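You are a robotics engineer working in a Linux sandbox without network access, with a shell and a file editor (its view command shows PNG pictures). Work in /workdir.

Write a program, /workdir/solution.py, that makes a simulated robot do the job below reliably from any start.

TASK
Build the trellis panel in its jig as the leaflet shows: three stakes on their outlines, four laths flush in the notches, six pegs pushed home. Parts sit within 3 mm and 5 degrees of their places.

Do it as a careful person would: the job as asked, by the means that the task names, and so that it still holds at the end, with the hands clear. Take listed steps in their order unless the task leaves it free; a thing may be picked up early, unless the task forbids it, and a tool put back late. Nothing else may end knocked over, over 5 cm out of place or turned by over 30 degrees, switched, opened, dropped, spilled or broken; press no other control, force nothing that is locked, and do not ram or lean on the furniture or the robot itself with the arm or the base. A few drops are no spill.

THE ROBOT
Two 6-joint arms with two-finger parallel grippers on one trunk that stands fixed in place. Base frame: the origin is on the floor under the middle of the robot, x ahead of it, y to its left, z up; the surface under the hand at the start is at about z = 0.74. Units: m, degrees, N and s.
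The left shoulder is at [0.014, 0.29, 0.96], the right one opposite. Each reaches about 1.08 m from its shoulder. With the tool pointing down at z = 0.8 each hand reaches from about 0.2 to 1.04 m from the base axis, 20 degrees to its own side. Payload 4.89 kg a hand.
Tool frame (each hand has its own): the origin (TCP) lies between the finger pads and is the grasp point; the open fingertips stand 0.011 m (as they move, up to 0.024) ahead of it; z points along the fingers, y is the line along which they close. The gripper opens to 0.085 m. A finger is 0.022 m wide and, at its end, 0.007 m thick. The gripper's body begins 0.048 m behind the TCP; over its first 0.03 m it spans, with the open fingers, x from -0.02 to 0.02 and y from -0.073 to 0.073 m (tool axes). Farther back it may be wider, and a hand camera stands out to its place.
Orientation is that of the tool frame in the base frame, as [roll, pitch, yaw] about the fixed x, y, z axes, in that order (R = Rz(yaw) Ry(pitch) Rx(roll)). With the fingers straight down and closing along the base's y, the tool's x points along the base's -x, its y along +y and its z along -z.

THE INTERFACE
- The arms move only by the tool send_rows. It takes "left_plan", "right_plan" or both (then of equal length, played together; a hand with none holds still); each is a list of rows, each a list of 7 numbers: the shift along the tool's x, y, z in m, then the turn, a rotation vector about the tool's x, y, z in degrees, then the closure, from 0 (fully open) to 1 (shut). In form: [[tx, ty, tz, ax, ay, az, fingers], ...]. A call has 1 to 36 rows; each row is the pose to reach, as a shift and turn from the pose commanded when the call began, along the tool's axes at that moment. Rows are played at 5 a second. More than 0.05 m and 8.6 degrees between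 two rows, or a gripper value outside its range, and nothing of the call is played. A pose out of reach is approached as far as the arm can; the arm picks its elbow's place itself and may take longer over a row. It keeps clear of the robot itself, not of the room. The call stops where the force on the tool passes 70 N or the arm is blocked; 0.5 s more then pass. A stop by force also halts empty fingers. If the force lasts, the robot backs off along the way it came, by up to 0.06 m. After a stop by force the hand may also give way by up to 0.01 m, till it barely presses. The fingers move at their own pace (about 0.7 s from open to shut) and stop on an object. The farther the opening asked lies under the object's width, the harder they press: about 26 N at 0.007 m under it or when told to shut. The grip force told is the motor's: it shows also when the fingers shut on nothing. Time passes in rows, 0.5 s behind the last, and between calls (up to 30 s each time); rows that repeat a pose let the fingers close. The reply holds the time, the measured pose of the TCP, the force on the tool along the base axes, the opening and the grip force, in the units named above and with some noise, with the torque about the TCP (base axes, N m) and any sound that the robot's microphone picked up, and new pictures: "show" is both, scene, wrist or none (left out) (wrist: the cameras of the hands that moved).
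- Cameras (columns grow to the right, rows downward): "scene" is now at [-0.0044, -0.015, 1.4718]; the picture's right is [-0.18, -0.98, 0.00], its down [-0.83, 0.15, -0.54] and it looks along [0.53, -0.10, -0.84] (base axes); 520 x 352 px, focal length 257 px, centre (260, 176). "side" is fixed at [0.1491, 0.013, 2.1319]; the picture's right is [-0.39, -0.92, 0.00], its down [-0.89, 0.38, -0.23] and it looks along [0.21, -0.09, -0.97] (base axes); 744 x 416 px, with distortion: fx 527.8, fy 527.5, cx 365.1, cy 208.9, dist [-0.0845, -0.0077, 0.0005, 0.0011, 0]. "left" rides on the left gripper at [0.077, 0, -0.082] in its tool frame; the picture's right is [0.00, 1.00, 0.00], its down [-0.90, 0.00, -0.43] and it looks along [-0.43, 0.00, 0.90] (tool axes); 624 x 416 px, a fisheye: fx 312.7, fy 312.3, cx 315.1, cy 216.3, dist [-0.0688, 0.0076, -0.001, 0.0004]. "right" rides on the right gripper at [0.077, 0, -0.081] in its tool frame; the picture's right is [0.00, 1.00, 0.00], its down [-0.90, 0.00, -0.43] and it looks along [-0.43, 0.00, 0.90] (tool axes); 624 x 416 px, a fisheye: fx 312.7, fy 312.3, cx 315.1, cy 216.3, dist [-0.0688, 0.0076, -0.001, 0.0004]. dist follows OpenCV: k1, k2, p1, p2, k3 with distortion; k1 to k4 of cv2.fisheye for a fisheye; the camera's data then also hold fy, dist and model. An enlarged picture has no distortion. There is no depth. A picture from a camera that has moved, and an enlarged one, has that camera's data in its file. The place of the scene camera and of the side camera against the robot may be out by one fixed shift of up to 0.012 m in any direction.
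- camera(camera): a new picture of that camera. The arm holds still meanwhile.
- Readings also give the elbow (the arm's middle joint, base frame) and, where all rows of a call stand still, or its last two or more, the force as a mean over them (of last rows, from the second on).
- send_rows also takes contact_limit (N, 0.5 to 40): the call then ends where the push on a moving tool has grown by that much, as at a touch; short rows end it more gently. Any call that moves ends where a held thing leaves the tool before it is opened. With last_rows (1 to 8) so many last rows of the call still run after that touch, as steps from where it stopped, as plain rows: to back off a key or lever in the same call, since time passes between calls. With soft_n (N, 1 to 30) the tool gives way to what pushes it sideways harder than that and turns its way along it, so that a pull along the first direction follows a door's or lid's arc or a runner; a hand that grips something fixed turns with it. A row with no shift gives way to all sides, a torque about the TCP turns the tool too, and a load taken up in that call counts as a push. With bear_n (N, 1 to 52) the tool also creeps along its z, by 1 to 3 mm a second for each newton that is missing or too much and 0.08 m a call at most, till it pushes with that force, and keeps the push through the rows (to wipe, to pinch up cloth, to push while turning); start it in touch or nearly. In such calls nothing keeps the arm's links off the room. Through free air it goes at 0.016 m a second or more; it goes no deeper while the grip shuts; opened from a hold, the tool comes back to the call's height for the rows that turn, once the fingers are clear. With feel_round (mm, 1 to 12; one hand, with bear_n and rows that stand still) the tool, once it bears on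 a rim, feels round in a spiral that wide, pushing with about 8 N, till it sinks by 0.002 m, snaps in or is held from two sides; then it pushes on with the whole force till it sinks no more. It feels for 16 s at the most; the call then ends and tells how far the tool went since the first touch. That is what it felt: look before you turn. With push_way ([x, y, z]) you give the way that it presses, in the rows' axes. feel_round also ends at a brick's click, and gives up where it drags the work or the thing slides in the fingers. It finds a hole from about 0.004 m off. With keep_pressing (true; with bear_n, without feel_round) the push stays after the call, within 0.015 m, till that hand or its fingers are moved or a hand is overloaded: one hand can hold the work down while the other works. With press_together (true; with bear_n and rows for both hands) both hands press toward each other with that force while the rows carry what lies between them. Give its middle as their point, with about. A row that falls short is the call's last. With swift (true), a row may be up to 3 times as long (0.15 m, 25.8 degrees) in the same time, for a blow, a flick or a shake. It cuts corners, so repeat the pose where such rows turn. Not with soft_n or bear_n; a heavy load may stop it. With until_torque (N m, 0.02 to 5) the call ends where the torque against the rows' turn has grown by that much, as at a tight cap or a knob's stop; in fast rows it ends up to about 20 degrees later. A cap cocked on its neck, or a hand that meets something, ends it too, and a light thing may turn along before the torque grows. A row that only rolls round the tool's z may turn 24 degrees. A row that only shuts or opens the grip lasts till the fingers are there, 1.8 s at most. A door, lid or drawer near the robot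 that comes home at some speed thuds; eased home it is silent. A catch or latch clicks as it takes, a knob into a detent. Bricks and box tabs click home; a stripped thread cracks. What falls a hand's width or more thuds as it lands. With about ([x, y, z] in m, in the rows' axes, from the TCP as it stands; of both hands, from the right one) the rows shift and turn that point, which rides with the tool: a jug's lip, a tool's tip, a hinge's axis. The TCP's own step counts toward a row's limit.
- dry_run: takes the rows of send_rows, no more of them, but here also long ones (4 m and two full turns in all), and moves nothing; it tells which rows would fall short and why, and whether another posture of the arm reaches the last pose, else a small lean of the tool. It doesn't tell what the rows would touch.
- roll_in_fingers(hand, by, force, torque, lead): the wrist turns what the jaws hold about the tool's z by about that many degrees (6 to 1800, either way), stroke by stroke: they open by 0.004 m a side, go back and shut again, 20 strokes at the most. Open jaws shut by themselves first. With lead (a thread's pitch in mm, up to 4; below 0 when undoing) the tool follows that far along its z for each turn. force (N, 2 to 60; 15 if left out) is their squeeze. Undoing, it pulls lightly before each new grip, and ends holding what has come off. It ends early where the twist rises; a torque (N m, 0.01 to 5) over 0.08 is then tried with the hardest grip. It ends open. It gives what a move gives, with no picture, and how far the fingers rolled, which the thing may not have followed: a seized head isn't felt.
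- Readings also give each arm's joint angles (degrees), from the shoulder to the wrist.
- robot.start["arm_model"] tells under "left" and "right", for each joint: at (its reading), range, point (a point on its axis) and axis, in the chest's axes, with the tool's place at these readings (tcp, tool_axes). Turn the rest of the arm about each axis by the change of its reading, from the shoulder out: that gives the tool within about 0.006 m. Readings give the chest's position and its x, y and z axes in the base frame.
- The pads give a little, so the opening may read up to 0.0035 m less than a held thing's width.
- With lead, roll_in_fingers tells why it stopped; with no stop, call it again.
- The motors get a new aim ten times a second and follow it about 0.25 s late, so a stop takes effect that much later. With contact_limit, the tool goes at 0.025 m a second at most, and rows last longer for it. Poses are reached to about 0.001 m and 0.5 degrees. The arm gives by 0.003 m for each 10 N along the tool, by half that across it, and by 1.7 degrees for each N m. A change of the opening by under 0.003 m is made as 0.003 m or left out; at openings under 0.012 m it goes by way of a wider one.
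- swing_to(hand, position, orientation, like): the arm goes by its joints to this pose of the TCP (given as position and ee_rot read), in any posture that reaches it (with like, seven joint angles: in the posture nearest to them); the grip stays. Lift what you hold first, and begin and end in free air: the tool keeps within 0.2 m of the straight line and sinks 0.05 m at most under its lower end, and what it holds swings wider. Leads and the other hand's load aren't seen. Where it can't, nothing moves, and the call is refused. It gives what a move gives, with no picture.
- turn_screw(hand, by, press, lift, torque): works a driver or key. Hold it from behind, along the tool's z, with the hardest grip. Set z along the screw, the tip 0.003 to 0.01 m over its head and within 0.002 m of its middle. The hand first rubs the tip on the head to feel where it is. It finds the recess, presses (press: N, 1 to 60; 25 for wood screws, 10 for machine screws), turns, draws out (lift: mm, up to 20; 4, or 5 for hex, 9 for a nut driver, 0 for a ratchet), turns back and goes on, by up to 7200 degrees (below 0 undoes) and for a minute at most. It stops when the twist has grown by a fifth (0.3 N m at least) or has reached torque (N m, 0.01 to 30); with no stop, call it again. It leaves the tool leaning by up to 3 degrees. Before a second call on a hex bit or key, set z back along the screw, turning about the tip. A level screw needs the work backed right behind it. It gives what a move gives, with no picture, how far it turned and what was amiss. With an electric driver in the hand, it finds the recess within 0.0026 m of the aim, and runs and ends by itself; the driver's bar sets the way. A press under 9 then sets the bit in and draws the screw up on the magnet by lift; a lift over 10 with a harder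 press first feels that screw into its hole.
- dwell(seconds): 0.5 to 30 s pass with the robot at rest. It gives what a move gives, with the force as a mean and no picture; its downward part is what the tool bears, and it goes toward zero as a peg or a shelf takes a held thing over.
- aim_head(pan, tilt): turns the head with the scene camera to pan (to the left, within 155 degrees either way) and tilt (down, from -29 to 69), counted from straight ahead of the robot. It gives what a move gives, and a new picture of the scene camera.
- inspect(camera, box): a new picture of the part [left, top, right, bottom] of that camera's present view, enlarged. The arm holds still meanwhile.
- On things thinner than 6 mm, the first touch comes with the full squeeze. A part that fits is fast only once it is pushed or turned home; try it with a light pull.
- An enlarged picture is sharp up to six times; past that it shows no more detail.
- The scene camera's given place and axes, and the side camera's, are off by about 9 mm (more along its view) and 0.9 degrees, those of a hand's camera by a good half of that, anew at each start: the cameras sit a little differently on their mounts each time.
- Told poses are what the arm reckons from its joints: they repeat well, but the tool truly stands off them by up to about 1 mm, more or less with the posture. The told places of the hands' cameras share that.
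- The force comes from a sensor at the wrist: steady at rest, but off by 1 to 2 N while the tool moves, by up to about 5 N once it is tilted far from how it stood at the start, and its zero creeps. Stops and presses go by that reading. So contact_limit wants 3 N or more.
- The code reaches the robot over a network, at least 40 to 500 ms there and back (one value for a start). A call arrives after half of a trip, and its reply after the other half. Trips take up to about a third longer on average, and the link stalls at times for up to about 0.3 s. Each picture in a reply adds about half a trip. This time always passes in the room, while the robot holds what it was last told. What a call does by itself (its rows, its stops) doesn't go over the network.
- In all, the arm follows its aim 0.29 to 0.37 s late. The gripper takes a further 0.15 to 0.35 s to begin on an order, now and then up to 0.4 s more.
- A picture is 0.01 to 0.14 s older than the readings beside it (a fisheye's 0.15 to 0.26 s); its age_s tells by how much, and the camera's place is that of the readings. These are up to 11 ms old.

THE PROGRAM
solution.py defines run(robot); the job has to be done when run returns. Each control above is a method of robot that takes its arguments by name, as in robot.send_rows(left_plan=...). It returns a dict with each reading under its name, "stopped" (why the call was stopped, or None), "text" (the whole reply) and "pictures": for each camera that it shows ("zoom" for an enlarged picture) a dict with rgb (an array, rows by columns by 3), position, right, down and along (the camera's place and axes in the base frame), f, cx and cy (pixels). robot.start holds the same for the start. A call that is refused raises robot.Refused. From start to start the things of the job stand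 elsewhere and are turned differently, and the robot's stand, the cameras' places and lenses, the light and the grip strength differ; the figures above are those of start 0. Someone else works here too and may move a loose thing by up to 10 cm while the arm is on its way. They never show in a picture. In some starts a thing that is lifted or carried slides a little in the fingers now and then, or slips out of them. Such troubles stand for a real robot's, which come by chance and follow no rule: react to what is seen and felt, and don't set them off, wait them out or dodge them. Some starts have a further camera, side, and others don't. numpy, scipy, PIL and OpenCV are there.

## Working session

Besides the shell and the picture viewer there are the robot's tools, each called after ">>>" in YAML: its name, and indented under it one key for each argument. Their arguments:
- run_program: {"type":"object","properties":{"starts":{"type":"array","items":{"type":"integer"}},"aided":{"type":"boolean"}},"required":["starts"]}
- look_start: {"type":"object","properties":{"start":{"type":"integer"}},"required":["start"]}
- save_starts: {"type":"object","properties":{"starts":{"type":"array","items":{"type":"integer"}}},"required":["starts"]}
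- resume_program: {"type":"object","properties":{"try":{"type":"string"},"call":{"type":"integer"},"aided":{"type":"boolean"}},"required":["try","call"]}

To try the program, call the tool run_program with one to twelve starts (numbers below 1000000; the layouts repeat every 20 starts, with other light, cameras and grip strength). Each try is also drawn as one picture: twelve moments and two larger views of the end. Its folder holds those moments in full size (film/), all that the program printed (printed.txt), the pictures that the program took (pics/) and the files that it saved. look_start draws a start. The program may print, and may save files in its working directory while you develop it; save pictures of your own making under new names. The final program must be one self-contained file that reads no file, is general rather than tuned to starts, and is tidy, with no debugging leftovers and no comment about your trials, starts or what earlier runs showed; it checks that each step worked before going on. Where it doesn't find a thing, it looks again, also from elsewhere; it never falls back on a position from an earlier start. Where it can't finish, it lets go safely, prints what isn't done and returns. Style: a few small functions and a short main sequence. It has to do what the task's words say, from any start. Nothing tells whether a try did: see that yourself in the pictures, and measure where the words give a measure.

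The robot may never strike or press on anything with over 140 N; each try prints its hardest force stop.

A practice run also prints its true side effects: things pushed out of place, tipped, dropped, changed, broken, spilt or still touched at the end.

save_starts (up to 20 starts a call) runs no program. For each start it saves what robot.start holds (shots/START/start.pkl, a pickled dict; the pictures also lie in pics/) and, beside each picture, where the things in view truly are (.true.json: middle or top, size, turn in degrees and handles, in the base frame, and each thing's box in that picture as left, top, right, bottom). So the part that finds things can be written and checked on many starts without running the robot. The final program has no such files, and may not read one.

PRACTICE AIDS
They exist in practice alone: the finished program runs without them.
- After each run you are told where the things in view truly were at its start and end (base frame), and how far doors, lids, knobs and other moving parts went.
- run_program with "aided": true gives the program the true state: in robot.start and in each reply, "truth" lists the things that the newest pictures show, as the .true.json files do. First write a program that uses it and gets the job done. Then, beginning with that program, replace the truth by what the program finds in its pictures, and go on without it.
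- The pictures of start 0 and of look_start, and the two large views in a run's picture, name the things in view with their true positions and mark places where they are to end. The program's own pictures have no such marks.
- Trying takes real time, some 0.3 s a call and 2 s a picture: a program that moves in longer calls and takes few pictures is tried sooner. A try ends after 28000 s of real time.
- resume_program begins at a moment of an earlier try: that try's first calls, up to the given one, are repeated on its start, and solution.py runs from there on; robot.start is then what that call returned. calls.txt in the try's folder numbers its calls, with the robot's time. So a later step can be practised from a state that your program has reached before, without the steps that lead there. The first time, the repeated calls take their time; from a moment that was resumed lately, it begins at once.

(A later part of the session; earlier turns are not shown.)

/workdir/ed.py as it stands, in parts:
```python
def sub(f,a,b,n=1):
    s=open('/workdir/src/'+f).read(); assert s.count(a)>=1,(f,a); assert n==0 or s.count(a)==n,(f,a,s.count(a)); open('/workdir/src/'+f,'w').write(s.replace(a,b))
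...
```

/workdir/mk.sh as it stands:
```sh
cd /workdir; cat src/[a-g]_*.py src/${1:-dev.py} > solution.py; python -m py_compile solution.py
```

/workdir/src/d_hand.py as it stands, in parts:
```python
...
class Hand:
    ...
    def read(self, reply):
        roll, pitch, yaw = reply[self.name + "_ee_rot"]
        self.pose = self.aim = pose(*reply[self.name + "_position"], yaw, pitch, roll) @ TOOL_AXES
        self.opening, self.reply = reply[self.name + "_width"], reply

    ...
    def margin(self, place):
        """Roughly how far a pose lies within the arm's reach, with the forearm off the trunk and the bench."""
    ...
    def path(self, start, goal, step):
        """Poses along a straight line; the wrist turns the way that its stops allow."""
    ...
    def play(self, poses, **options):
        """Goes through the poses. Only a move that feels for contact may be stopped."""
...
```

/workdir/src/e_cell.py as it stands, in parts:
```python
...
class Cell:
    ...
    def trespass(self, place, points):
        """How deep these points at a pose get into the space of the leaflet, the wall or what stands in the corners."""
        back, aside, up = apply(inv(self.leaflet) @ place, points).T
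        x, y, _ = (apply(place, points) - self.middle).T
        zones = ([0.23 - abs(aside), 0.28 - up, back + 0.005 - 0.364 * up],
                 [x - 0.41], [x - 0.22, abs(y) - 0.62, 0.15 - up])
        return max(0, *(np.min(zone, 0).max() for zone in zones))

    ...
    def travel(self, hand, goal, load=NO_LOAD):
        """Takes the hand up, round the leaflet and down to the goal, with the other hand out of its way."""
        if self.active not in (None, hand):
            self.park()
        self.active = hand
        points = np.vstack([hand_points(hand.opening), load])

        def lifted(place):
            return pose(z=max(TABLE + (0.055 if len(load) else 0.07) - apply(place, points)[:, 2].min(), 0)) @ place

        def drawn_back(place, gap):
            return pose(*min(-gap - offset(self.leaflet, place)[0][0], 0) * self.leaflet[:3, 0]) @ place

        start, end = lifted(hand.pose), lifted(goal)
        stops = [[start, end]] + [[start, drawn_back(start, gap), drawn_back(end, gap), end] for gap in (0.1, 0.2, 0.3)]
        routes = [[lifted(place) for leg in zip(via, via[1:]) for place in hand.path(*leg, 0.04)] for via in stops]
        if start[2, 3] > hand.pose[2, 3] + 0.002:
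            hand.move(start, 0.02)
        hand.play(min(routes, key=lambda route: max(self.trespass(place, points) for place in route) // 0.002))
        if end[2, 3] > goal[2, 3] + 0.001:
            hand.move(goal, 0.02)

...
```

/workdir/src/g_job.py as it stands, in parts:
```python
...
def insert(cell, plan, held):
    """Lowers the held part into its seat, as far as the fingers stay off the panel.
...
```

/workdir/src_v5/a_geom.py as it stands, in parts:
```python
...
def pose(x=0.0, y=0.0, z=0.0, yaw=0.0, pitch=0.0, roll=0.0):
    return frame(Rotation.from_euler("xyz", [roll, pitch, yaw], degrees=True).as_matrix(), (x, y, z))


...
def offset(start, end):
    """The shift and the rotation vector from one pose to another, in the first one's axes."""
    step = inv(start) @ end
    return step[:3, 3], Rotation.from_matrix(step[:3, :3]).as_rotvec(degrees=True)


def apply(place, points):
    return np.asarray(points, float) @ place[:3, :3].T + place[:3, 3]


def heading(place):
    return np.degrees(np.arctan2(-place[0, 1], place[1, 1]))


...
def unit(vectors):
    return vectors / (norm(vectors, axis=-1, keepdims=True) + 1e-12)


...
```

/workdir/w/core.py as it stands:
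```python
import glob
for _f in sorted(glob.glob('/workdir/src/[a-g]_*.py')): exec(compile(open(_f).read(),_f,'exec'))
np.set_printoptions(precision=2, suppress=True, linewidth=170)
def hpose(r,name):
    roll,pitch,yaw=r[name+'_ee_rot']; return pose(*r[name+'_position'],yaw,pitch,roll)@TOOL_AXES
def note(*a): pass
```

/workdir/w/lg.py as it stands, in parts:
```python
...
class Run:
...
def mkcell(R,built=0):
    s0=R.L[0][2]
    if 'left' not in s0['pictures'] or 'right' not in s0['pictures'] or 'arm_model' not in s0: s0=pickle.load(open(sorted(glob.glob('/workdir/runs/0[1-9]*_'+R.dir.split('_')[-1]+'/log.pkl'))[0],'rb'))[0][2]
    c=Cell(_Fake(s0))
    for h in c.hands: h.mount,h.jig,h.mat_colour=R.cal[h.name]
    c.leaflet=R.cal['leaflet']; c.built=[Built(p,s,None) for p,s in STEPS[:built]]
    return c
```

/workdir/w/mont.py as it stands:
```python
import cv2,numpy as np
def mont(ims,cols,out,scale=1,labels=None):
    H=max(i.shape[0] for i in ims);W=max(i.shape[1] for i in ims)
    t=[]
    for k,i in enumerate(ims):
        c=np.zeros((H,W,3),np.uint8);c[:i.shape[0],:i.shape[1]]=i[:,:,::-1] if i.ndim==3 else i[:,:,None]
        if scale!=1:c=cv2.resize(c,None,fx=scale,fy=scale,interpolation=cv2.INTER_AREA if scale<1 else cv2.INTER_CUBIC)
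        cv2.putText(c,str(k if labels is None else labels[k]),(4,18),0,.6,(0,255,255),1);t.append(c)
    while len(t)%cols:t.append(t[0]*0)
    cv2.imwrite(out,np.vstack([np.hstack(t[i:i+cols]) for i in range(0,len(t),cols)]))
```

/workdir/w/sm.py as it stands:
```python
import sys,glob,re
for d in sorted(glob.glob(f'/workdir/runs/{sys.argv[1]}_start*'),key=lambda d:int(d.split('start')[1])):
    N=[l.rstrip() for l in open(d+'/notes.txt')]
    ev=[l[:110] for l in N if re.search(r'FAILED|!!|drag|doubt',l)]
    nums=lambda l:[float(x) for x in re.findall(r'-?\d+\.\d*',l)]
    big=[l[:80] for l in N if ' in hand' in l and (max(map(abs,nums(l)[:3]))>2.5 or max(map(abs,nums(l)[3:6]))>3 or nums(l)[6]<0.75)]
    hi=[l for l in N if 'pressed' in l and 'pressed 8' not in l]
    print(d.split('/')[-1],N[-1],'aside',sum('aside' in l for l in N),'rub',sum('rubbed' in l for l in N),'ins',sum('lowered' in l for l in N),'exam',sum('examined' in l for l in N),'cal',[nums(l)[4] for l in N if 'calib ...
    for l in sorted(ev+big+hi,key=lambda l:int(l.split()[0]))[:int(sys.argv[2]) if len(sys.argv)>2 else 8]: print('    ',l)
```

```bash
cd /workdir/w && cat > /tmp/t.py <<'E'
import sys; sys.path.insert(0,'/workdir/w')
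from lg import *
import re,gc
def st(h,place):
    bearing = h.bearing(place)
    outward, normal = pose(yaw=bearing)[:3, :2].T
    link = unit(np.cross(normal, place[:3, 2]))
    wrist = apply(place, (0, 0, 0.242)) - 0.1 * link
    return np.hypot((wrist - h.shoulder) @ outward, wrist[2] - h.shoulder[2])
for d in sorted(glob.glob('/workdir/runs/039_*')+glob.glob('/workdir/runs/040_*')):
    try: R=Run(d.split('/')[-1]); c=mkcell(R)
    except Exception as e: print(d,e); continue
    lo=9
    for i,(n,kw,r) in enumerate(R.L):
        if i==0: continue
        hn='left' if 'left_plan' in kw else 'right'; h=c.hands[hn=='right']; P=hpose(r,hn)
        ls=[l for l in r['text'].split('\n') if 'reach' in l or 'short' in l]
        lo=min(lo,st(h,P))
        if ls: print(d[-12:],i,hn,len(kw[hn+'_plan']),np.round(P[:3,3],3),round(heading(P)),round(st(h,P),3),round(h.margin(P),3),ls[0][50:170])
    print(d[-12:],'least stretch',round(lo,3))
    del R; gc.collect()
E
python /tmp/t.py
```

```text
/039_start81 least stretch 0.244
/039_start83 least stretch 0.277
/039_start85 least stretch 0.269
/039_start86 least stretch 0.268
/039_start87 least stretch 0.21
/039_start88 least stretch 0.232
/039_start91 least stretch 0.186
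/039_start92 least stretch 0.166
/039_start93 least stretch 0.29
/039_start99 least stretch 0.414
040_start100 159 right 15 [ 0.31 -0.33  0.93] 67 0.215 0.165 arm can: row 15 (row 15: the arm would meet the robot's body; short by 0.011 m and 3.0 degrees)
040_start100 least stretch 0.168
040_start102 least stretch 0.19
040_start104 least stretch 0.205
040_start109 least stretch 0.162
040_start110 least stretch 0.166
040_start111 least stretch 0.186
040_start114 least stretch 0.195
040_start115 619 right 14 [ 0.35 -0.44  0.84] -56 0.149 -0.033 arm can: row 4 (row 4: the arm would meet the robot's body; short by 0.002 m and 6.0 degrees)
040_start115 622 right 13 [ 0.35 -0.44  0.84] -56 0.149 -0.033 arm can: row 1 (row 1: the arm would meet the robot's body; short by 0.004 m and 5.0 degrees)
040_start115 623 right 13 [ 0.35 -0.44  0.84] -56 0.149 -0.033 arm can: row 1 (row 1: the arm would meet the robot's body; short by 0.004 m and 5.0 degrees)
040_start115 624 right 13 [ 0.35 -0.44  0.84] -56 0.149 -0.033 arm can: row 1 (row 1: the arm would meet the robot's body; short by 0.004 m and 5.0 degrees)
040_start115 625 right 13 [ 0.35 -0.44  0.84] -56 0.149 -0.032 arm can: row 1 (row 1: the arm would meet the robot's body; short by 0.004 m and 5.0 degrees)
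040_start115 least stretch 0.149
040_start116 least stretch 0.254
040_start117 least stretch 0.191
040_start118 least stretch 0.269
/040_start99 least stretch 0.176
```

```bash
cd /workdir && cp -r src src_v6 && cat > /tmp/e.py <<'E'
from ed import *
f='src/e_cell.py'
sub(f,'''        def drawn_back(place, gap):
            return pose(*min(-gap - offset(self.leaflet, place)[0][0], 0) * self.leaflet[:3, 0]) @ place

        start, end = lifted(hand.pose), lifted(goal)
        stops = [[start, end]] + [[start, drawn_back(start, gap), drawn_back(end, gap), end] for gap in (0.1, 0.2, 0.3)]
''','''        def detour(place, gap, rise):
            back = min(-gap - offset(self.leaflet, place)[0][0], 0) * self.leaflet[:3, 0]
            return pose(*back + (0, 0, rise)) @ place

        def faults(route):
            return max(self.trespass(place, points) for place in route) // 0.002, min(map(hand.margin, route)) < -0.01

        start, end = lifted(hand.pose), lifted(goal)
        stops = [[start, end]] + [[start, detour(start, *way), detour(end, *way), end]
                                  for way in ((0.1, 0), (0.2, 0), (0.3, 0), (0, 0.06))]
''')
sub(f,'''        hand.play(min(routes, key=lambda route: max(self.trespass(place, points) for place in route) // 0.002))
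''','''        hand.play(min(routes, key=faults))
''')
E
cat ed.py; PYTHONPATH=. python /tmp/e.py; sed -n '/def travel/,/def park/p' src/e_cell.py
cat > /tmp/t.py <<'E'
import sys; sys.path.insert(0,'/workdir/w')
from lg import *
R=Run('040_start115'); c=mkcell(R); h=c.hands[1]
h.read(R.L[618][2]); c.active=h
got=[]
h.play=lambda poses,**k: got.append(poses)
c.travel(h,pose(0.3529,-0.4284,0.7611+0.0185+0.05))
for g in got: print([(round(p[2,3],3),round(h.margin(p),3)) for p in g])
E
python /tmp/t.py
```

```text
def sub(f,a,b,n=1):
    s=open('/workdir/src/'+f).read(); assert s.count(a)>=1,(f,a); assert n==0 or s.count(a)==n,(f,a,s.count(a)); open('/workdir/src/'+f,'w').write(s.replace(a,b))
def cut(f,a,b,new):
    s=open('/workdir/src/'+f).read(); i=s.index(a); j=s.index(b,i) if b else len(s); open('/workdir/src/'+f,'w').write(s[:i]+new+s[j:])
    def travel(self, hand, goal, load=NO_LOAD):
        """Takes the hand up, round the leaflet and down to the goal, with the other hand out of its way."""
        if self.active not in (None, hand):
            self.park()
        self.active = hand
        points = np.vstack([hand_points(hand.opening), load])

        def lifted(place):
            return pose(z=max(TABLE + (0.055 if len(load) else 0.07) - apply(place, points)[:, 2].min(), 0)) @ place

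        def drawn_back(place, gap):
            return pose(*min(-gap - offset(self.leaflet, place)[0][0], 0) * self.leaflet[:3, 0]) @ place

        start, end = lifted(hand.pose), lifted(goal)
        stops = [[start, end]] + [[start, drawn_back(start, gap), drawn_back(end, gap), end] for gap in (0.1, 0.2, 0.3)]
        routes = [[lifted(place) for leg in zip(via, via[1:]) for place in hand.path(*leg, 0.04)] for via in stops]
        if start[2, 3] > hand.pose[2, 3] + 0.002:
            hand.move(start, 0.02)
        hand.play(min(routes, key=lambda route: max(self.trespass(place, points) for place in route) // 0.002))
        if end[2, 3] > goal[2, 3] + 0.001:
            hand.move(goal, 0.02)

    def park(self):
[(np.float64(0.848), np.float64(-0.011)), (np.float64(0.846), np.float64(-0.024)), (np.float64(0.845), np.float64(-0.032)), (np.float64(0.843), np.float64(-0.036)), (np.float64(0.842), np.float64(-0.035)), (np.float64(0.841), np.float64(-0.03)), (np.float64(0.839), np.float64(-0.02)), (np.float64(0.838), np.float64(-0.007)), (np.float64(0.836), np.float64(0.008)), (np.float64(0.835), np.float64(0.026)), (np.float64(0.834), np.float64(0.045)), (np.float64(0.832), np.float64(0.065)), (np.float64(0.831), np.float64(0.086)), (np.float64(0.83), np.float64(0.107))]Traceback (most recent call last):
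  File "/tmp/e.py", line 3, in <module>
    sub(f,'''        def drawn_back(place, gap):
    ~~~^^^^^^^^^^^^^^^^^^^^^^^^^^^^^^^^^^^^^^^^^
                return pose(*min(-gap - offset(self.leaflet, place)[0][0], 0) * self.leaflet[:3, 0]) @ place
                ^^^^^^^^^^^^^^^^^^^^^^^^^^^^^^^^^^^^^^^^^^^^^^^^^^^^^^^^^^^^^^^^^^^^^^^^^^^^^^^^^^^^^^^^^^^^
    ...<12 lines>...
                                      for way in ((0.1, 0), (0.2, 0), (0.3, 0), (0, 0.06))]
                                      ^^^^^^^^^^^^^^^^^^^^^^^^^^^^^^^^^^^^^^^^^^^^^^^^^^^^^
    ''')
    ^^^^
  File "/workdir/ed.py", line 2, in sub
    s=open('/workdir/src/'+f).read(); assert s.count(a)>=1,(f,a); assert n==0 or s.count(a)==n,(f,a,s.count(a)); open('/workdir/src/'+f,'w').write(s.replace(a,b))
      ~~~~^^^^^^^^^^^^^^^^^^^
FileNotFoundError: [Errno 2] No such file or directory: '/workdir/src/src/e_cell.py'
```

```bash
cd /workdir && sed -i "s#f='src/e_cell.py'#f='e_cell.py'#" /tmp/e.py && PYTHONPATH=. python /tmp/e.py && sed -i 's/(round(p\[2,3\],3),round(h.margin(p),3))/(round(float(p[2,3]),3),round(float(h.margin(p)),3))/' /tmp/t.py && python /tmp/t.py; awk 'length>120 && !/note\(/' src/[a-g]_*.py; python -m pyflakes --version 2>&1 | head -1; python -m pycodestyle --version 2>&1 | head -1
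```

```text
[(0.879, 0.063), (0.909, 0.126), (0.908, 0.111), (0.906, 0.101), (0.905, 0.095), (0.903, 0.093), (0.902, 0.095), (0.901, 0.102), (0.899, 0.111), (0.898, 0.123), (0.896, 0.137), (0.895, 0.154), (0.894, 0.171), (0.892, 0.189), (0.891, 0.207), (0.89, 0.225), (0.86, 0.162), (0.83, 0.107)]
python3.13: No module named pyflakes
python3.13: No module named pycodestyle
```

```bash
cd /workdir && sh mk.sh
```

```text
(no output)
```

>>> run_program:
  starts: [121,123,125,126,127,128,131,132,133,135,139,120]

```text
start 121: the program ran to its end; ended at 1608 s after 708 calls; force stops 0; side effects: none; picture: runs/041_start121/film.png
truly, at the start (base frame, m): notched stake middle [0.476, -0.024, 0.748], turned -90.0 degrees; notched stake middle [0.519, 0.055, 0.748], turned -91.0 degrees; notched stake middle [0.57, -0.002, 0.748], turned -89.0 degrees; drilled lath middle [0.646, 0.261, 0.748], turned 0.0 degrees; long lath middle [0.663, 0.207, 0.748], turned -1.0 degrees; long lath middle [0.632, 0.322, 0.748], turned 5.0 degrees; drilled lath middle [0.638, 0.445, 0.748], turned -83.0 degrees; wooden peg middle [0.524, -0.345, 0.754], turned 81.0 degrees; wooden peg middle [0.454, -0.258, 0.754], turned 140.0 degrees; wooden peg middle [0.517, -0.196, 0.754], turned 116.0 degrees; wooden peg middle [0.571, -0.28, 0.754], turned 89.0 degrees; wooden peg middle [0.804, -0.127, 0.754], turned 89.0 degrees; wooden peg middle [0.874, -0.259, 0.754], turned 88.0 degrees; peg holder middle [0.665, -0.34, 0.751], turned -90.0 degrees
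truly, at the end (base frame, m): notched stake middle [0.639, -0.04, 0.76], turned -90.0 degrees; notched stake middle [0.699, -0.04, 0.76], turned -90.0 degrees; notched stake middle [0.758, -0.04, 0.76], turned -90.0 degrees; drilled lath middle [0.698, -0.19, 0.76], turned 0.0 degrees; long lath middle [0.698, -0.115, 0.76], turned 0.0 degrees; long lath middle [0.698, -0.04, 0.76], turned 0.0 degrees; drilled lath middle [0.699, 0.035, 0.76], turned 0.0 degrees; wooden peg middle [0.758, 0.034, 0.767], turned 81.0 degrees; wooden peg middle [0.698, 0.035, 0.767], turned 125.0 degrees; wooden peg middle [0.698, -0.19, 0.767], turned 114.0 degrees; wooden peg middle [0.638, -0.19, 0.767], turned 87.0 degrees; wooden peg middle [0.758, -0.19, 0.767], turned 88.0 degrees; wooden peg middle [0.639, 0.035, 0.767], turned 88.0 degrees; grooved post middle [0.582, 0.835, 0.811], turned 90.0 degrees; post holder middle [0.545, 0.875, 0.754], turned -90.0 degrees
The panel is built.

start 123: the program ran to its end; ended at 1877 s after 789 calls; force stops 0; side effects: none; picture: runs/041_start123/film.png
truly, at the start (base frame, m): notched stake middle [0.428, 0.096, 0.748], turned -89.0 degrees; notched stake middle [0.467, 0.12, 0.748], turned -90.0 degrees; notched stake middle [0.517, 0.078, 0.748], turned -89.0 degrees; drilled lath middle [0.618, 0.361, 0.748], turned 10.0 degrees; long lath middle [0.61, 0.3, 0.748], turned 178.0 degrees; long lath middle [0.697, 0.428, 0.748], turned 7.0 degrees; drilled lath middle [0.527, 0.535, 0.748], turned -22.0 degrees; wooden peg middle [0.526, -0.33, 0.754], turned 1.0 degrees; wooden peg middle [0.744, -0.006, 0.754], turned 119.0 degrees; wooden peg middle [0.804, -0.18, 0.754], turned -104.0 degrees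; wooden peg middle [0.73, -0.175, 0.754], turned 72.0 degrees; wooden peg middle [0.744, -0.327, 0.754], turned -100.0 degrees; wooden peg middle [0.81, -0.132, 0.754], turned -95.0 degrees; peg holder middle [0.615, -0.24, 0.751], turned -90.0 degrees
truly, at the end (base frame, m): notched stake middle [0.648, 0.059, 0.76], turned -90.0 degrees; notched stake middle [0.588, 0.059, 0.76], turned -90.0 degrees; notched stake middle [0.708, 0.06, 0.76], turned -90.0 degrees; drilled lath middle [0.648, -0.091, 0.76], turned 0.0 degrees; long lath middle [0.648, -0.015, 0.76], turned -180.0 degrees; long lath middle [0.648, 0.059, 0.76], turned 0.0 degrees; drilled lath middle [0.648, 0.134, 0.76], turned 0.0 degrees; wooden peg middle [0.648, 0.134, 0.767], turned 1.0 degrees; wooden peg middle [0.588, -0.091, 0.767], turned 180.0 degrees; wooden peg middle [0.708, 0.135, 0.767], turned -121.0 degrees; wooden peg middle [0.708, -0.091, 0.767], turned 55.0 degrees; wooden peg middle [0.588, 0.134, 0.767], turned -105.0 degrees; wooden peg middle [0.648, -0.091, 0.767], turned -98.0 degrees; grooved post middle [0.458, 0.935, 0.811], turned 0.0 degrees; grooved post middle [0.532, 0.935, 0.811], turned 90.0 degrees
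stake: stopped in row 2 (left hand): the held thing left the tool
peg: stopped in row 6 (right hand): the held thing left the tool
The panel is built.

start 125: the program ran to its end; ended at 1600 s after 763 calls; force stops 0; side effects: none; picture: runs/041_start125/film.png
truly, at the start (base frame, m): notched stake middle [0.464, -0.14, 0.748], turned -95.0 degrees; notched stake middle [0.549, -0.187, 0.748], turned -88.0 degrees; notched stake middle [0.599, -0.134, 0.748], turned -90.0 degrees; drilled lath middle [0.653, 0.152, 0.748], turned 3.0 degrees; long lath middle [0.583, 0.079, 0.748], turned 3.0 degrees; long lath middle [0.789, 0.221, 0.748], turned 6.0 degrees; drilled lath middle [0.545, 0.283, 0.748], turned 41.0 degrees; wooden peg middle [0.636, -0.354, 0.754], turned -164.0 degrees; wooden peg middle [0.782, -0.504, 0.754], turned 102.0 degrees; wooden peg middle [0.761, -0.351, 0.754], turned 49.0 degrees; wooden peg middle [0.832, -0.132, 0.754], turned 43.0 degrees; wooden peg middle [0.522, -0.433, 0.754], turned 11.0 degrees; wooden peg middle [0.621, -0.562, 0.754], turned 148.0 degrees; peg holder middle [0.665, -0.44, 0.751], turned -90.0 degrees
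truly, at the end (base frame, m): notched stake middle [0.698, -0.14, 0.76], turned -90.0 degrees; notched stake middle [0.758, -0.14, 0.76], turned -90.0 degrees; notched stake middle [0.638, -0.14, 0.76], turned -90.0 degrees; drilled lath middle [0.697, -0.29, 0.76], turned 0.0 degrees; long lath middle [0.698, -0.215, 0.76], turned 0.0 degrees; long lath middle [0.697, -0.14, 0.76], turned 0.0 degrees; drilled lath middle [0.697, -0.066, 0.76], turned 0.0 degrees; wooden peg middle [0.637, -0.291, 0.767], turned 120.0 degrees; wooden peg middle [0.697, -0.066, 0.767], turned 101.0 degrees; wooden peg middle [0.697, -0.29, 0.767], turned -45.0 degrees; wooden peg middle [0.757, -0.29, 0.767], turned 44.0 degrees; wooden peg middle [0.757, -0.066, 0.767], turned 15.0 degrees; wooden peg middle [0.637, -0.066, 0.767], turned 150.0 degrees; grooved post middle [0.508, 0.735, 0.811], turned 0.0 degrees; grooved post middle [0.582, 0.735, 0.811], turned 90.0 degrees; post holder middle [0.545, 0.775, 0.754], turned -90.0 degrees
The panel is built.

start 126: the program ran to its end; ended at 1504 s after 716 calls; force stops 0; side effects: none; picture: runs/041_start126/film.png
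truly, at the start (base frame, m): notched stake middle [0.433, 0.076, 0.748], turned 91.0 degrees; notched stake middle [0.505, -0.107, 0.748], turned -86.0 degrees; notched stake middle [0.57, -0.03, 0.748], turned -90.0 degrees; drilled lath middle [0.656, 0.287, 0.748], turned 6.0 degrees; long lath middle [0.66, 0.209, 0.748], turned 10.0 degrees; long lath middle [0.754, 0.411, 0.748], turned -12.0 degrees; drilled lath middle [0.521, 0.3, 0.748], turned 89.0 degrees; wooden peg middle [0.544, -0.364, 0.754], turned 97.0 degrees; wooden peg middle [0.712, -0.291, 0.761], turned -160.0 degrees; wooden peg middle [0.832, -0.387, 0.754], turned -108.0 degrees; wooden peg middle [0.791, -0.294, 0.754], turned -130.0 degrees; wooden peg middle [0.855, -0.302, 0.754], turned -65.0 degrees; wooden peg middle [0.605, -0.159, 0.754], turned -58.0 degrees; peg holder middle [0.665, -0.34, 0.751], turned -90.0 degrees; leaflet middle [0.925, 0.071, 0.873], turned -87.0 degrees; masking tape middle [1.02, 0.41, 0.752], turned -90.0 degrees
truly, at the end (base frame, m): notched stake middle [0.638, -0.04, 0.76], turned -90.0 degrees; notched stake middle [0.698, -0.04, 0.76], turned -90.0 degrees; notched stake middle [0.758, -0.04, 0.76], turned -90.0 degrees; drilled lath middle [0.698, -0.19, 0.76], turned 0.0 degrees; long lath middle [0.698, -0.115, 0.76], turned 0.0 degrees; long lath middle [0.698, -0.04, 0.76], turned 0.0 degrees; drilled lath middle [0.697, 0.035, 0.76], turned 0.0 degrees; wooden peg middle [0.757, 0.035, 0.767], turned 105.0 degrees; wooden peg middle [0.637, 0.035, 0.767], turned -71.0 degrees; wooden peg middle [0.697, 0.035, 0.767], turned -154.0 degrees; wooden peg middle [0.698, -0.19, 0.767], turned -129.0 degrees; wooden peg middle [0.638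, -0.19, 0.767], turned -66.0 degrees; wooden peg middle [0.758, -0.19, 0.767], turned -58.0 degrees; grooved post middle [0.508, 0.835, 0.811], turned 0.0 degrees; grooved post middle [0.582, 0.835, 0.811], turned 90.0 degrees; post holder middle [0.545, 0.875, 0.754], turned -90.0 degrees
The panel is built.

start 127: the program ran to its end; ended at 1538 s after 725 calls; force stops 0; side effects: none; picture: runs/041_start127/film.png
truly, at the start (base frame, m): notched stake middle [0.421, -0.132, 0.748], turned -93.0 degrees; notched stake middle [0.49, -0.058, 0.748], turned -90.0 degrees; notched stake middle [0.773, -0.337, 0.748], turned 89.0 degrees; drilled lath middle [0.637, 0.428, 0.748], turned -46.0 degrees; long lath middle [0.645, 0.164, 0.748], turned 5.0 degrees; long lath middle [0.628, 0.276, 0.748], turned -13.0 degrees; drilled lath middle [0.605, 0.21, 0.748], turned 180.0 degrees; wooden peg middle [0.451, -0.498, 0.754], turned -158.0 degrees; wooden peg middle [0.556, -0.046, 0.754], turned 136.0 degrees; wooden peg middle [0.557, -0.156, 0.754], turned 15.0 degrees; wooden peg middle [0.504, -0.374, 0.754], turned 121.0 degrees; wooden peg middle [0.501, -0.307, 0.754], turned -90.0 degrees; wooden peg middle [0.46, -0.372, 0.754], turned -92.0 degrees; peg holder middle [0.615, -0.39, 0.751], turned -90.0 degrees
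truly, at the end (base frame, m): notched stake middle [0.588, -0.09, 0.76], turned -90.0 degrees; notched stake middle [0.708, -0.09, 0.76], turned -90.0 degrees; notched stake middle [0.648, -0.09, 0.76], turned -90.0 degrees; drilled lath middle [0.647, -0.015, 0.76], turned 0.0 degrees; long lath middle [0.647, -0.165, 0.76], turned 0.0 degrees; long lath middle [0.648, -0.091, 0.76], turned 0.0 degrees; drilled lath middle [0.647, -0.24, 0.76], turned 180.0 degrees; wooden peg middle [0.587, -0.015, 0.767], turned -160.0 degrees; wooden peg middle [0.647, -0.24, 0.767], turned -167.0 degrees; wooden peg middle [0.707, -0.24, 0.767], turned 23.0 degrees; wooden peg middle [0.707, -0.015, 0.767], turned 121.0 degrees; wooden peg middle [0.587, -0.24, 0.767], turned -91.0 degrees; wooden peg middle [0.647, -0.015, 0.767], turned -93.0 degrees; grooved post middle [0.458, 0.785, 0.811], turned 0.0 degrees; grooved post middle [0.532, 0.785, 0.811], turned 90.0 degrees; post holder middle [0.495, 0.825, 0.754], turned -90.0 degrees
The panel is built.

start 128: the program ran to its end; ended at 1507 s after 721 calls; force stops 0; side effects: none; picture: runs/041_start128/film.png
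truly, at the start (base frame, m): notched stake middle [0.411, -0.036, 0.748], turned -89.0 degrees; notched stake middle [0.463, -0.003, 0.748], turned -90.0 degrees; notched stake middle [0.509, -0.076, 0.748], turned -92.0 degrees; drilled lath middle [0.609, 0.443, 0.748], turned 175.0 degrees; long lath middle [0.607, 0.194, 0.748], turned -1.0 degrees; long lath middle [0.492, 0.274, 0.748], turned -8.0 degrees; drilled lath middle [0.758, 0.345, 0.748], turned -141.0 degrees; wooden peg middle [0.674, -0.444, 0.754], turned -157.0 degrees; wooden peg middle [0.455, -0.278, 0.754], turned 12.0 degrees; wooden peg middle [0.749, -0.237, 0.754], turned 35.0 degrees; wooden peg middle [0.556, -0.195, 0.754], turned -154.0 degrees; wooden peg middle [0.82, -0.255, 0.754], turned -115.0 degrees; wooden peg middle [0.723, -0.293, 0.754], turned -115.0 degrees; peg holder middle [0.615, -0.34, 0.751], turned -90.0 degrees; leaflet middle [0.911, 0.018, 0.873], turned -98.0 degrees
truly, at the end (base frame, m): notched stake middle [0.588, -0.04, 0.76], turned -90.0 degrees; notched stake middle [0.648, -0.04, 0.76], turned -90.0 degrees; notched stake middle [0.708, -0.041, 0.76], turned -90.0 degrees; drilled lath middle [0.648, 0.035, 0.76], turned 180.0 degrees; long lath middle [0.647, -0.116, 0.76], turned 0.0 degrees; long lath middle [0.648, -0.04, 0.76], turned 0.0 degrees; drilled lath middle [0.647, -0.191, 0.76], turned -180.0 degrees; wooden peg middle [0.588, 0.035, 0.767], turned -162.0 degrees; wooden peg middle [0.648, 0.035, 0.767], turned 11.0 degrees; wooden peg middle [0.648, -0.191, 0.767], turned 45.0 degrees; wooden peg middle [0.707, -0.191, 0.767], turned -69.0 degrees; wooden peg middle [0.708, 0.035, 0.767], turned -142.0 degrees; wooden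 peg middle [0.587, -0.191, 0.767], turned -115.0 degrees; grooved post middle [0.458, 0.835, 0.811], turned 0.0 degrees; grooved post middle [0.532, 0.835, 0.811], turned 90.0 degrees; post holder middle [0.495, 0.875, 0.754], turned -90.0 degrees
The panel is built.

start 131: the program ran to its end; ended at 1616 s after 757 calls; force stops 0; side effects: none; picture: runs/041_start131/film.png
truly, at the start (base frame, m): notched stake middle [0.305, 0.002, 0.748], turned -93.0 degrees; notched stake middle [0.368, -0.005, 0.748], turned -86.0 degrees; notched stake middle [0.426, 0.026, 0.748], turned -91.0 degrees; drilled lath middle [0.479, 0.332, 0.748], turned 2.0 degrees; long lath middle [0.497, 0.267, 0.748], turned -4.0 degrees; long lath middle [0.509, 0.395, 0.748], turned -8.0 degrees; drilled lath middle [0.445, 0.489, 0.748], turned 171.0 degrees; wooden peg middle [0.514, -0.38, 0.754], turned 179.0 degrees; wooden peg middle [0.46, -0.228, 0.754], turned -85.0 degrees; wooden peg middle [0.527, -0.228, 0.747], turned -176.0 degrees; wooden peg middle [0.439, -0.378, 0.754], turned 95.0 degrees; wooden peg middle [0.687, -0.172, 0.754], turned 81.0 degrees; wooden peg middle [0.415, -0.277, 0.754], turned 168.0 degrees; peg holder middle [0.515, -0.29, 0.751], turned -90.0 degrees; leaflet middle [0.814, 0.096, 0.873], turned -103.0 degrees; masking tape middle [0.87, 0.46, 0.752], turned -90.0 degrees
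truly, at the end (base frame, m): notched stake middle [0.488, 0.009, 0.76], turned -90.0 degrees; notched stake middle [0.548, 0.009, 0.76], turned -90.0 degrees; notched stake middle [0.608, 0.01, 0.76], turned -90.0 degrees; drilled lath middle [0.548, -0.14, 0.76], turned 0.0 degrees; long lath middle [0.548, -0.065, 0.76], turned 0.0 degrees; long lath middle [0.548, 0.01, 0.76], turned 0.0 degrees; drilled lath middle [0.548, 0.085, 0.76], turned -180.0 degrees; wooden peg middle [0.488, -0.141, 0.767], turned 174.0 degrees; wooden peg middle [0.548, 0.085, 0.767], turned -15.0 degrees; wooden peg middle [0.488, 0.085, 0.767], turned 107.0 degrees; wooden peg middle [0.608, 0.085, 0.767], turned 129.0 degrees; wooden peg middle [0.608, -0.14, 0.767], turned 70.0 degrees; wooden peg middle [0.548, -0.141, 0.767], turned 162.0 degrees; grooved post middle [0.432, 0.885, 0.811], turned 90.0 degrees; grooved post middle [0.358, 0.885, 0.811], turned 0.0 degrees; short side board middle [0.565, 0.846, 0.77], turned 0.0 degrees
drilled lath: the left hand meets something above the drilled lath
The panel is built.

start 132: the program ran to its end; ended at 1573 s after 773 calls; force stops 0; side effects: none; picture: runs/041_start132/film.png
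truly, at the start (base frame, m): notched stake middle [0.32, -0.05, 0.748], turned -90.0 degrees; notched stake middle [0.36, 0.003, 0.748], turned -90.0 degrees; notched stake middle [0.403, 0.002, 0.748], turned -90.0 degrees; drilled lath middle [0.474, 0.286, 0.748], turned -12.0 degrees; long lath middle [0.563, 0.215, 0.748], turned 8.0 degrees; long lath middle [0.61, 0.391, 0.748], turned -5.0 degrees; drilled lath middle [0.393, 0.379, 0.748], turned 175.0 degrees; wooden peg middle [0.376, -0.203, 0.754], turned 105.0 degrees; wooden peg middle [0.547, -0.249, 0.754], turned 93.0 degrees; wooden peg middle [0.425, -0.245, 0.747], turned -10.0 degrees; wooden peg middle [0.644, -0.392, 0.754], turned -16.0 degrees; wooden peg middle [0.419, -0.228, 0.754], turned -27.0 degrees; wooden peg middle [0.546, -0.301, 0.754], turned -84.0 degrees; leaflet middle [0.824, -0.05, 0.873], turned -85.0 degrees; masking tape middle [0.87, 0.41, 0.752], turned -90.0 degrees; peg holder middle [0.4, -0.349, 0.751], turned -113.0 degrees
truly, at the end (base frame, m): notched stake middle [0.548, -0.04, 0.76], turned -90.0 degrees; notched stake middle [0.488, -0.04, 0.76], turned -90.0 degrees; notched stake middle [0.608, -0.04, 0.76], turned -90.0 degrees; drilled lath middle [0.548, -0.19, 0.76], turned 0.0 degrees; long lath middle [0.548, -0.115, 0.76], turned 0.0 degrees; long lath middle [0.548, -0.04, 0.76], turned 0.0 degrees; drilled lath middle [0.547, 0.035, 0.76], turned -180.0 degrees; wooden peg middle [0.608, -0.19, 0.767], turned 105.0 degrees; wooden peg middle [0.608, 0.035, 0.767], turned -177.0 degrees; wooden peg middle [0.488, 0.034, 0.767], turned 41.0 degrees; wooden peg middle [0.488, -0.19, 0.767], turned -16.0 degrees; wooden peg middle [0.547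, 0.034, 0.767], turned 18.0 degrees; wooden peg middle [0.548, -0.19, 0.767], turned -100.0 degrees; grooved post middle [0.432, 0.835, 0.811], turned 90.0 degrees; short side board middle [0.565, 0.796, 0.77], turned 0.0 degrees; short side board middle [0.565, 0.842, 0.77], turned 0.0 degrees
long lath: the long lath is no longer where it was
The panel is built.

start 133: the program ran to its end; ended at 1792 s after 751 calls; force stops 0; side effects: none; picture: runs/041_start133/film.png
truly, at the start (base frame, m): notched stake middle [0.461, 0.074, 0.748], turned -91.0 degrees; notched stake middle [0.516, -0.094, 0.748], turned 91.0 degrees; notched stake middle [0.56, 0.061, 0.748], turned -92.0 degrees; drilled lath middle [0.588, 0.333, 0.748], turned -147.0 degrees; long lath middle [0.563, 0.427, 0.748], turned 178.0 degrees; long lath middle [0.597, 0.565, 0.748], turned -180.0 degrees; drilled lath middle [0.739, 0.495, 0.748], turned 1.0 degrees; wooden peg middle [0.687, -0.326, 0.754], turned -162.0 degrees; wooden peg middle [0.792, 0.067, 0.754], turned 44.0 degrees; wooden peg middle [0.807, -0.102, 0.754], turned 90.0 degrees; wooden peg middle [0.567, -0.178, 0.754], turned -86.0 degrees; wooden peg middle [0.848, -0.279, 0.754], turned -169.0 degrees; wooden peg middle [0.8, -0.155, 0.754], turned 166.0 degrees; peg holder middle [0.665, -0.24, 0.751], turned -90.0 degrees; leaflet middle [0.924, 0.162, 0.873], turned -88.0 degrees
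truly, at the end (base frame, m): notched stake middle [0.638, 0.06, 0.76], turned -90.0 degrees; notched stake middle [0.698, 0.06, 0.76], turned -90.0 degrees; notched stake middle [0.757, 0.06, 0.76], turned -90.0 degrees; drilled lath middle [0.698, -0.09, 0.76], turned 180.0 degrees; long lath middle [0.697, -0.015, 0.76], turned -180.0 degrees; long lath middle [0.698, 0.06, 0.76], turned -180.0 degrees; drilled lath middle [0.697, 0.135, 0.76], turned 0.0 degrees; wooden peg middle [0.698, 0.135, 0.767], turned -165.0 degrees; wooden peg middle [0.637, 0.134, 0.767], turned 131.0 degrees; wooden peg middle [0.758, -0.09, 0.767], turned 88.0 degrees; wooden peg middle [0.637, -0.09, 0.767], turned -85.0 degrees; wooden peg middle [0.757, 0.135, 0.767], turned -159.0 degrees; wooden peg middle [0.697, -0.09, 0.767], turned 163.0 degrees; grooved post middle [0.508, 0.935, 0.811], turned 0.0 degrees; grooved post middle [0.582, 0.935, 0.811], turned 90.0 degrees
long lath: the left hand doesn't hold the long lath
The panel is built.

start 135: the program ran to its end; ended at 1385 s after 715 calls; force stops 0; side effects: none; picture: runs/041_start135/film.png
truly, at the start (base frame, m): notched stake middle [0.36, -0.112, 0.748], turned -94.0 degrees; notched stake middle [0.421, -0.017, 0.748], turned 94.0 degrees; notched stake middle [0.479, -0.086, 0.748], turned -91.0 degrees; drilled lath middle [0.494, 0.211, 0.748], turned -4.0 degrees; long lath middle [0.438, 0.299, 0.748], turned -175.0 degrees; long lath middle [0.681, 0.408, 0.748], turned -145.0 degrees; drilled lath middle [0.665, 0.214, 0.748], turned -66.0 degrees; wooden peg middle [0.353, -0.428, 0.754], turned 30.0 degrees; wooden peg middle [0.434, -0.288, 0.754], turned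 47.0 degrees; wooden peg middle [0.759, -0.323, 0.754], turned 97.0 degrees; wooden peg middle [0.459, -0.329, 0.754], turned 149.0 degrees; wooden peg middle [0.573, -0.307, 0.754], turned 149.0 degrees; wooden peg middle [0.738, -0.496, 0.754], turned -147.0 degrees; peg holder middle [0.565, -0.39, 0.751], turned -90.0 degrees; leaflet middle [0.891, -0.039, 0.873], turned -100.0 degrees; wooden mallet middle [0.93, -0.5, 0.77], turned -78.0 degrees
truly, at the end (base frame, m): notched stake middle [0.538, -0.09, 0.76], turned -90.0 degrees; notched stake middle [0.598, -0.09, 0.76], turned -90.0 degrees; notched stake middle [0.658, -0.09, 0.76], turned -90.0 degrees; drilled lath middle [0.598, -0.015, 0.76], turned -180.0 degrees; long lath middle [0.598, -0.09, 0.76], turned -180.0 degrees; long lath middle [0.598, -0.165, 0.76], turned -180.0 degrees; drilled lath middle [0.597, -0.24, 0.76], turned -180.0 degrees; wooden peg middle [0.597, -0.015, 0.767], turned 31.0 degrees; wooden peg middle [0.597, -0.24, 0.767], turned 48.0 degrees; wooden peg middle [0.658, -0.015, 0.767], turned 103.0 degrees; wooden peg middle [0.537, -0.241, 0.767], turned 149.0 degrees; wooden peg middle [0.657, -0.24, 0.767], turned 74.0 degrees; wooden peg middle [0.538, -0.015, 0.767], turned -143.0 degrees; grooved post middle [0.482, 0.785, 0.811], turned 90.0 degrees; post holder middle [0.445, 0.825, 0.754], turned -90.0 degrees; short side board middle [0.615, 0.746, 0.77], turned 0.0 degrees
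drilled lath: stopped in row 3 (left hand): the held thing left the tool
The panel is built.

start 139: the program ran to its end; ended at 1313 s after 706 calls; force stops 0; side effects: none; picture: runs/041_start139/film.png
truly, at the start (base frame, m): notched stake middle [0.307, 0.049, 0.748], turned -92.0 degrees; notched stake middle [0.372, 0.07, 0.748], turned -89.0 degrees; notched stake middle [0.42, 0.02, 0.748], turned -90.0 degrees; drilled lath middle [0.411, 0.319, 0.748], turned -11.0 degrees; long lath middle [0.519, 0.242, 0.748], turned 0.0 degrees; long lath middle [0.477, 0.375, 0.748], turned 2.0 degrees; drilled lath middle [0.481, 0.492, 0.748], turned -59.0 degrees; wooden peg middle [0.646, -0.043, 0.754], turned -121.0 degrees; wooden peg middle [0.373, -0.244, 0.754], turned 131.0 degrees; wooden peg middle [0.564, -0.215, 0.754], turned 124.0 degrees; wooden peg middle [0.455, -0.197, 0.754], turned -6.0 degrees; wooden peg middle [0.634, -0.226, 0.754], turned 1.0 degrees; wooden peg middle [0.314, -0.178, 0.754], turned -148.0 degrees; leaflet middle [0.777, -0.005, 0.873], turned -89.0 degrees; peg holder middle [0.515, -0.29, 0.751], turned -90.0 degrees; masking tape middle [0.87, 0.46, 0.752], turned -90.0 degrees
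truly, at the end (base frame, m): notched stake middle [0.488, 0.01, 0.76], turned -90.0 degrees; notched stake middle [0.548, 0.01, 0.76], turned -90.0 degrees; notched stake middle [0.608, 0.01, 0.76], turned -90.0 degrees; drilled lath middle [0.547, -0.14, 0.76], turned 0.0 degrees; long lath middle [0.548, -0.065, 0.76], turned 0.0 degrees; long lath middle [0.548, 0.01, 0.76], turned 0.0 degrees; drilled lath middle [0.548, 0.085, 0.76], turned 0.0 degrees; wooden peg middle [0.607, -0.14, 0.767], turned -126.0 degrees; wooden peg middle [0.548, 0.085, 0.767], turned 142.0 degrees; wooden peg middle [0.547, -0.14, 0.767], turned -161.0 degrees; wooden peg middle [0.487, -0.14, 0.767], turned -36.0 degrees; wooden peg middle [0.608, 0.085, 0.767], turned 12.0 degrees; wooden peg middle [0.487, 0.085, 0.767], turned -146.0 degrees; grooved post middle [0.432, 0.885, 0.811], turned 90.0 degrees; grooved post middle [0.358, 0.885, 0.811], turned 0.0 degrees; short side board middle [0.565, 0.846, 0.77], turned 0.0 degrees
drilled lath: the drilled lath is no longer where it was
The panel is built.

start 120: the program ran to its end; ended at 2222 s after 792 calls; force stops 0; side effects: tl lath3 is still touched; picture: runs/041_start120/film.png
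truly, at the start (base frame, m): notched stake middle [0.318, -0.296, 0.748], turned -93.0 degrees; notched stake middle [0.377, -0.177, 0.748], turned -88.0 degrees; notched stake middle [0.42, -0.13, 0.748], turned -90.0 degrees; drilled lath middle [0.655, 0.068, 0.748], turned 115.0 degrees; long lath middle [0.409, 0.095, 0.748], turned 0.0 degrees; long lath middle [0.62, 0.218, 0.748], turned -163.0 degrees; drilled lath middle [0.396, 0.178, 0.748], turned -30.0 degrees; wooden peg middle [0.538, -0.52, 0.754], turned 171.0 degrees; wooden peg middle [0.626, -0.476, 0.754], turned 158.0 degrees; wooden peg middle [0.612, -0.385, 0.754], turned 80.0 degrees; wooden peg middle [0.371, -0.442, 0.754], turned 69.0 degrees; wooden peg middle [0.399, -0.39, 0.754], turned 31.0 degrees; wooden peg middle [0.532, -0.37, 0.754], turned -31.0 degrees; peg holder middle [0.515, -0.44, 0.751], turned -90.0 degrees; leaflet middle [0.858, -0.119, 0.873], turned -88.0 degrees
truly, at the end (base frame, m): notched stake middle [0.488, -0.14, 0.76], turned -90.0 degrees; notched stake middle [0.548, -0.14, 0.76], turned -90.0 degrees; notched stake middle [0.608, -0.14, 0.76], turned -90.0 degrees; drilled lath middle [0.548, -0.29, 0.76], turned 180.0 degrees; long lath middle [0.409, 0.095, 0.748], turned 0.0 degrees; long lath middle [0.62, 0.218, 0.748], turned -163.0 degrees; drilled lath middle [0.479, -0.655, 1.076], turned 0.0 degrees; wooden peg middle [0.538, -0.52, 0.754], turned 171.0 degrees; wooden peg middle [0.626, -0.476, 0.754], turned 158.0 degrees; wooden peg middle [0.612, -0.385, 0.754], turned 80.0 degrees; wooden peg middle [0.371, -0.442, 0.754], turned 69.0 degrees; wooden peg middle [0.399, -0.39, 0.754], turned 31.0 degrees; wooden peg middle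 [0.532, -0.37, 0.754], turned -31.0 degrees; short side board middle [0.565, 0.696, 0.77], turned 0.0 degrees; short side board middle [0.565, 0.742, 0.77], turned 0.0 degrees; short side board middle [0.565, 0.788, 0.77], turned 0.0 degrees
stake: stopped in row 2 (right hand): the held thing left the tool
stake: stopped in row 5 (right hand): the held thing left the tool
drilled lath: the drilled lath's top is -7 mm from its place
drilled lath: no loose drilled lath was found
drilled lath: no loose drilled lath was found
drilled lath: no loose drilled lath was found
Stopped, as a drilled lath could not be built in. Not in place: drilled lath, long lath, long lath, peg, peg, peg, peg, peg, peg.
```

```bash
cd /workdir; python w/sm.py 041 6; cat runs/041_start120/notes.txt | cut -c1-170 | sed -n '1,70p'
```

```text
041_start120 792 end 2222.3 aside 3 rub 6 ins 10 exam 38 cal [0.746, 0.751]
     176 drag [25.  0.  0.] -0.0
     202 drag [25.  0.  0.] -0.0
     247 !!stop stopped in row 2 (right hand): the held thing left the tool; the commanded pose is now the measured
     249 FAILED stopped in row 2 (right hand): the held thing left the tool
     283 drag [-25.   0.   0.] -0.0
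     327 !!stop stopped in row 5 (right hand): the held thing left the tool; the commanded pose is now the measured
041_start121 708 end 1608.0 aside 1 rub 1 ins 13 exam 15 cal [0.75, 0.742]
041_start123 789 end 1877.0 aside 2 rub 0 ins 13 exam 19 cal [0.742, 0.736]
     213 !!stop stopped in row 2 (left hand): the held thing left the tool; the commanded pose is now the measured 
     215 FAILED stopped in row 2 (left hand): the held thing left the tool
     657 !!stop stopped in row 6 (right hand): the held thing left the tool; the commanded pose is now the measured
     659 FAILED stopped in row 6 (right hand): the held thing left the tool
041_start125 763 end 1599.5 aside 0 rub 1 ins 13 exam 19 cal [0.742, 0.737]
     186 drag [-21.65 -12.5    0.  ] -0.0
     207 drag [-21.65 -12.5    0.  ] -0.0
     230 drag [-21.65 -12.5    0.  ] -0.0
     253 drag [-21.65 -12.5    0.  ] -0.0
041_start126 716 end 1503.8 aside 3 rub 1 ins 13 exam 15 cal [0.737, 0.748]
041_start127 725 end 1537.7 aside 2 rub 1 ins 13 exam 15 cal [0.763, 0.754]
041_start128 721 end 1506.9 aside 1 rub 2 ins 13 exam 17 cal [0.745, 0.743]
     711 doubt peg
041_start131 757 end 1616.2 aside 1 rub 1 ins 13 exam 20 cal [0.742, 0.748]
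     229 FAILED the left hand meets something above the drilled lath
041_start132 773 end 1573.2 aside 2 rub 1 ins 13 exam 20 cal [0.749, 0.742]
     331 FAILED the long lath is no longer where it was
041_start133 751 end 1791.3 aside 1 rub 1 ins 13 exam 18 cal [0.741, 0.758]
     424 FAILED the left hand doesn't hold the long lath
041_start135 715 end 1384.6 aside 0 rub 1 ins 13 exam 15 cal [0.754, 0.752]
     285 !!stop stopped in row 3 (left hand): the held thing left the tool; the commanded pose is now the measured 
     287 FAILED stopped in row 3 (left hand): the held thing left the tool
041_start139 706 end 1312.6 aside 1 rub 2 ins 13 exam 16 cal [0.76, 0.752]
     224 FAILED the drilled lath is no longer where it was
28 calibrated left [ 547.95 -139.98  752.88] 90.086 0.746 [ 0.77 -0.13  0.74] 2.0
52 calibrated right [ 547.09 -139.49  751.9 ] 89.834 0.751 [ 0.76 -0.13  0.74] 2.0
60 examined stake [ 419.49 -129.61  748.  ] [ 419.23 -129.45  747.9 ] 89.885 [ 0. -0.  1.] 0 0.729
60 plans direct:0.7,right,90,1.00,0.032
65 hover 0.992
71 grip 0.177 0.02 43.4
76 in hand [ 0.1  0.1 -0.2] [-0.   -0.05 -0.06] 0.961
81 lowered [ 0.28  0.14 -0.46]
92 pressed 8 0.893 1.3
101 pressed 8 0.889 0.4
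112 examined stake [ 378.98 -177.82  748.  ] [ 376.24 -176.68  747.93] 91.501 [ 0. -0.  1.] 0 0.799
112 plans direct:0.7,right,-88,1.00,0.032
116 hover 0.996
122 grip 0.135 0.02 42.3
127 in hand [-0.69 -0.21 -0.3 ] [-0.   -0.01 -0.21] 1.0
132 lowered [-0.28 -0.2   0.14]
143 pressed 8 0.793 0.5
152 pressed 8 0.889 0.4
165 examined stake [ 317.58 -296.35  748.  ] [ 317.59 -295.9   747.31] 87.153 [-0.   -0.17  0.99] 0 0.828
168 plans
176 drag [25.  0.  0.] -0.0
191 examined stake [ 313.9  -296.61  748.  ] [ 316.26 -295.    746.84] 87.172 [-0.   -0.19  0.98] 0 0.81
194 plans
202 drag [25.  0.  0.] -0.0
231 examined stake [ 325.72 -300.69  748.  ] [ 328.35 -295.49  747.91] 85.855 [ 0. -0.  1.] 90 0.73
234 plans aside:0.7,right,-94,1.00,0.028
239 hover 0.996
245 grip 0.925 0.016 42.9
247 !!stop stopped in row 2 (right hand): the held thing left the tool; the commanded pose is now the measured one
249 FAILED stopped in row 2 (right hand): the held thing left the tool
272 examined stake [ 327.34 -296.57  748.  ] [ 328.75 -295.57  745.43] 86.055 [-0.    0.21  0.98] 60 0.838
275 plans
283 drag [-25.   0.   0.] -0.0
310 examined stake [ 302.  -297.1  748. ] [ 305.64 -294.79  746.55] 86.174 [ 0.01 -0.13  0.99] 90 0.801
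313 plans aside:3.0,right,-94,0.99,0.028
318 hover 0.94
324 grip -0.398 0.016 43.0
327 !!stop stopped in row 5 (right hand): the held thing left the tool; the commanded pose is now the measured one
329 FAILED stopped in row 5 (right hand): the held thing left the tool
340 examined stake [ 329.03 -198.79  748.  ] [ 328.13 -197.74  747.81] 89.837 [ 0. -0.  1.] 0 0.755
340 plans direct:0.7,right,-90,1.00,0.032
344 hover 0.996
350 grip 0.505 0.02 43.0
355 in hand [-0.45 -0.2  -0.27] [-0.   -0.06 -0.07] 0.991
360 lowered [ 0.08 -0.21 -0.43]
371 pressed 8 0.593 1.5
380 pressed 8 0.789 0.6
392 examined drilled lath [654.41  70.73 748.  ] [655.59  68.82 748.3 ] 115.376 [-0. -0.  1.] 0 0.933
392 plans direct:0.3,right,-65,1.00,0.032
397 hover 1.0
403 grip -0.423 0.02 42.3
408 in hand [ 0.23 -0.02  0.1 ] [-0.    0.14 -0.36] 0.903
413 lowered [ 0.09 -0.02  0.6 ]
424 pressed 8 0.894 0.8
433 pressed 8 0.894 0.6
445 examined drilled lath [394.57 178.22 748.  ] [396.53 178.11 748.27] 150.245 [ 0. -0.  1.] 0 0.865
445 plans direct:0.1,left,-30,1.00,0.032
449 hover 1.0
455 grip -0.736 0.02 43.3
460 in hand [ 5.69 -0.08  0.39] [-0.   -0.12  0.28] 0.798
465 lowered [ 0.14 -0.08  8.13]
466 rubbed [ 0.64 -0.47  7.92]
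471 in hand [-0.35  0.11  0.05] [-0.   -0.37 -0.26] 0.778
476 lowered [ 0.77 -0.47  8.12]
477 rubbed [ 1.07 -0.67  8.02]
482 in hand [ 0.81  0.02 -0.01] [-0.   -0.45 -0.03] 0.806
487 lowered [ 0.08 -0.38  8.51]
488 rubbed [ 0.68 -0.68  8.4 ]
493 in hand [ 0.28  0.   -0.08] [-0.   -0.45 -0.05] 0.8
498 lowered [ 0.22 -0.76  8.42]
```

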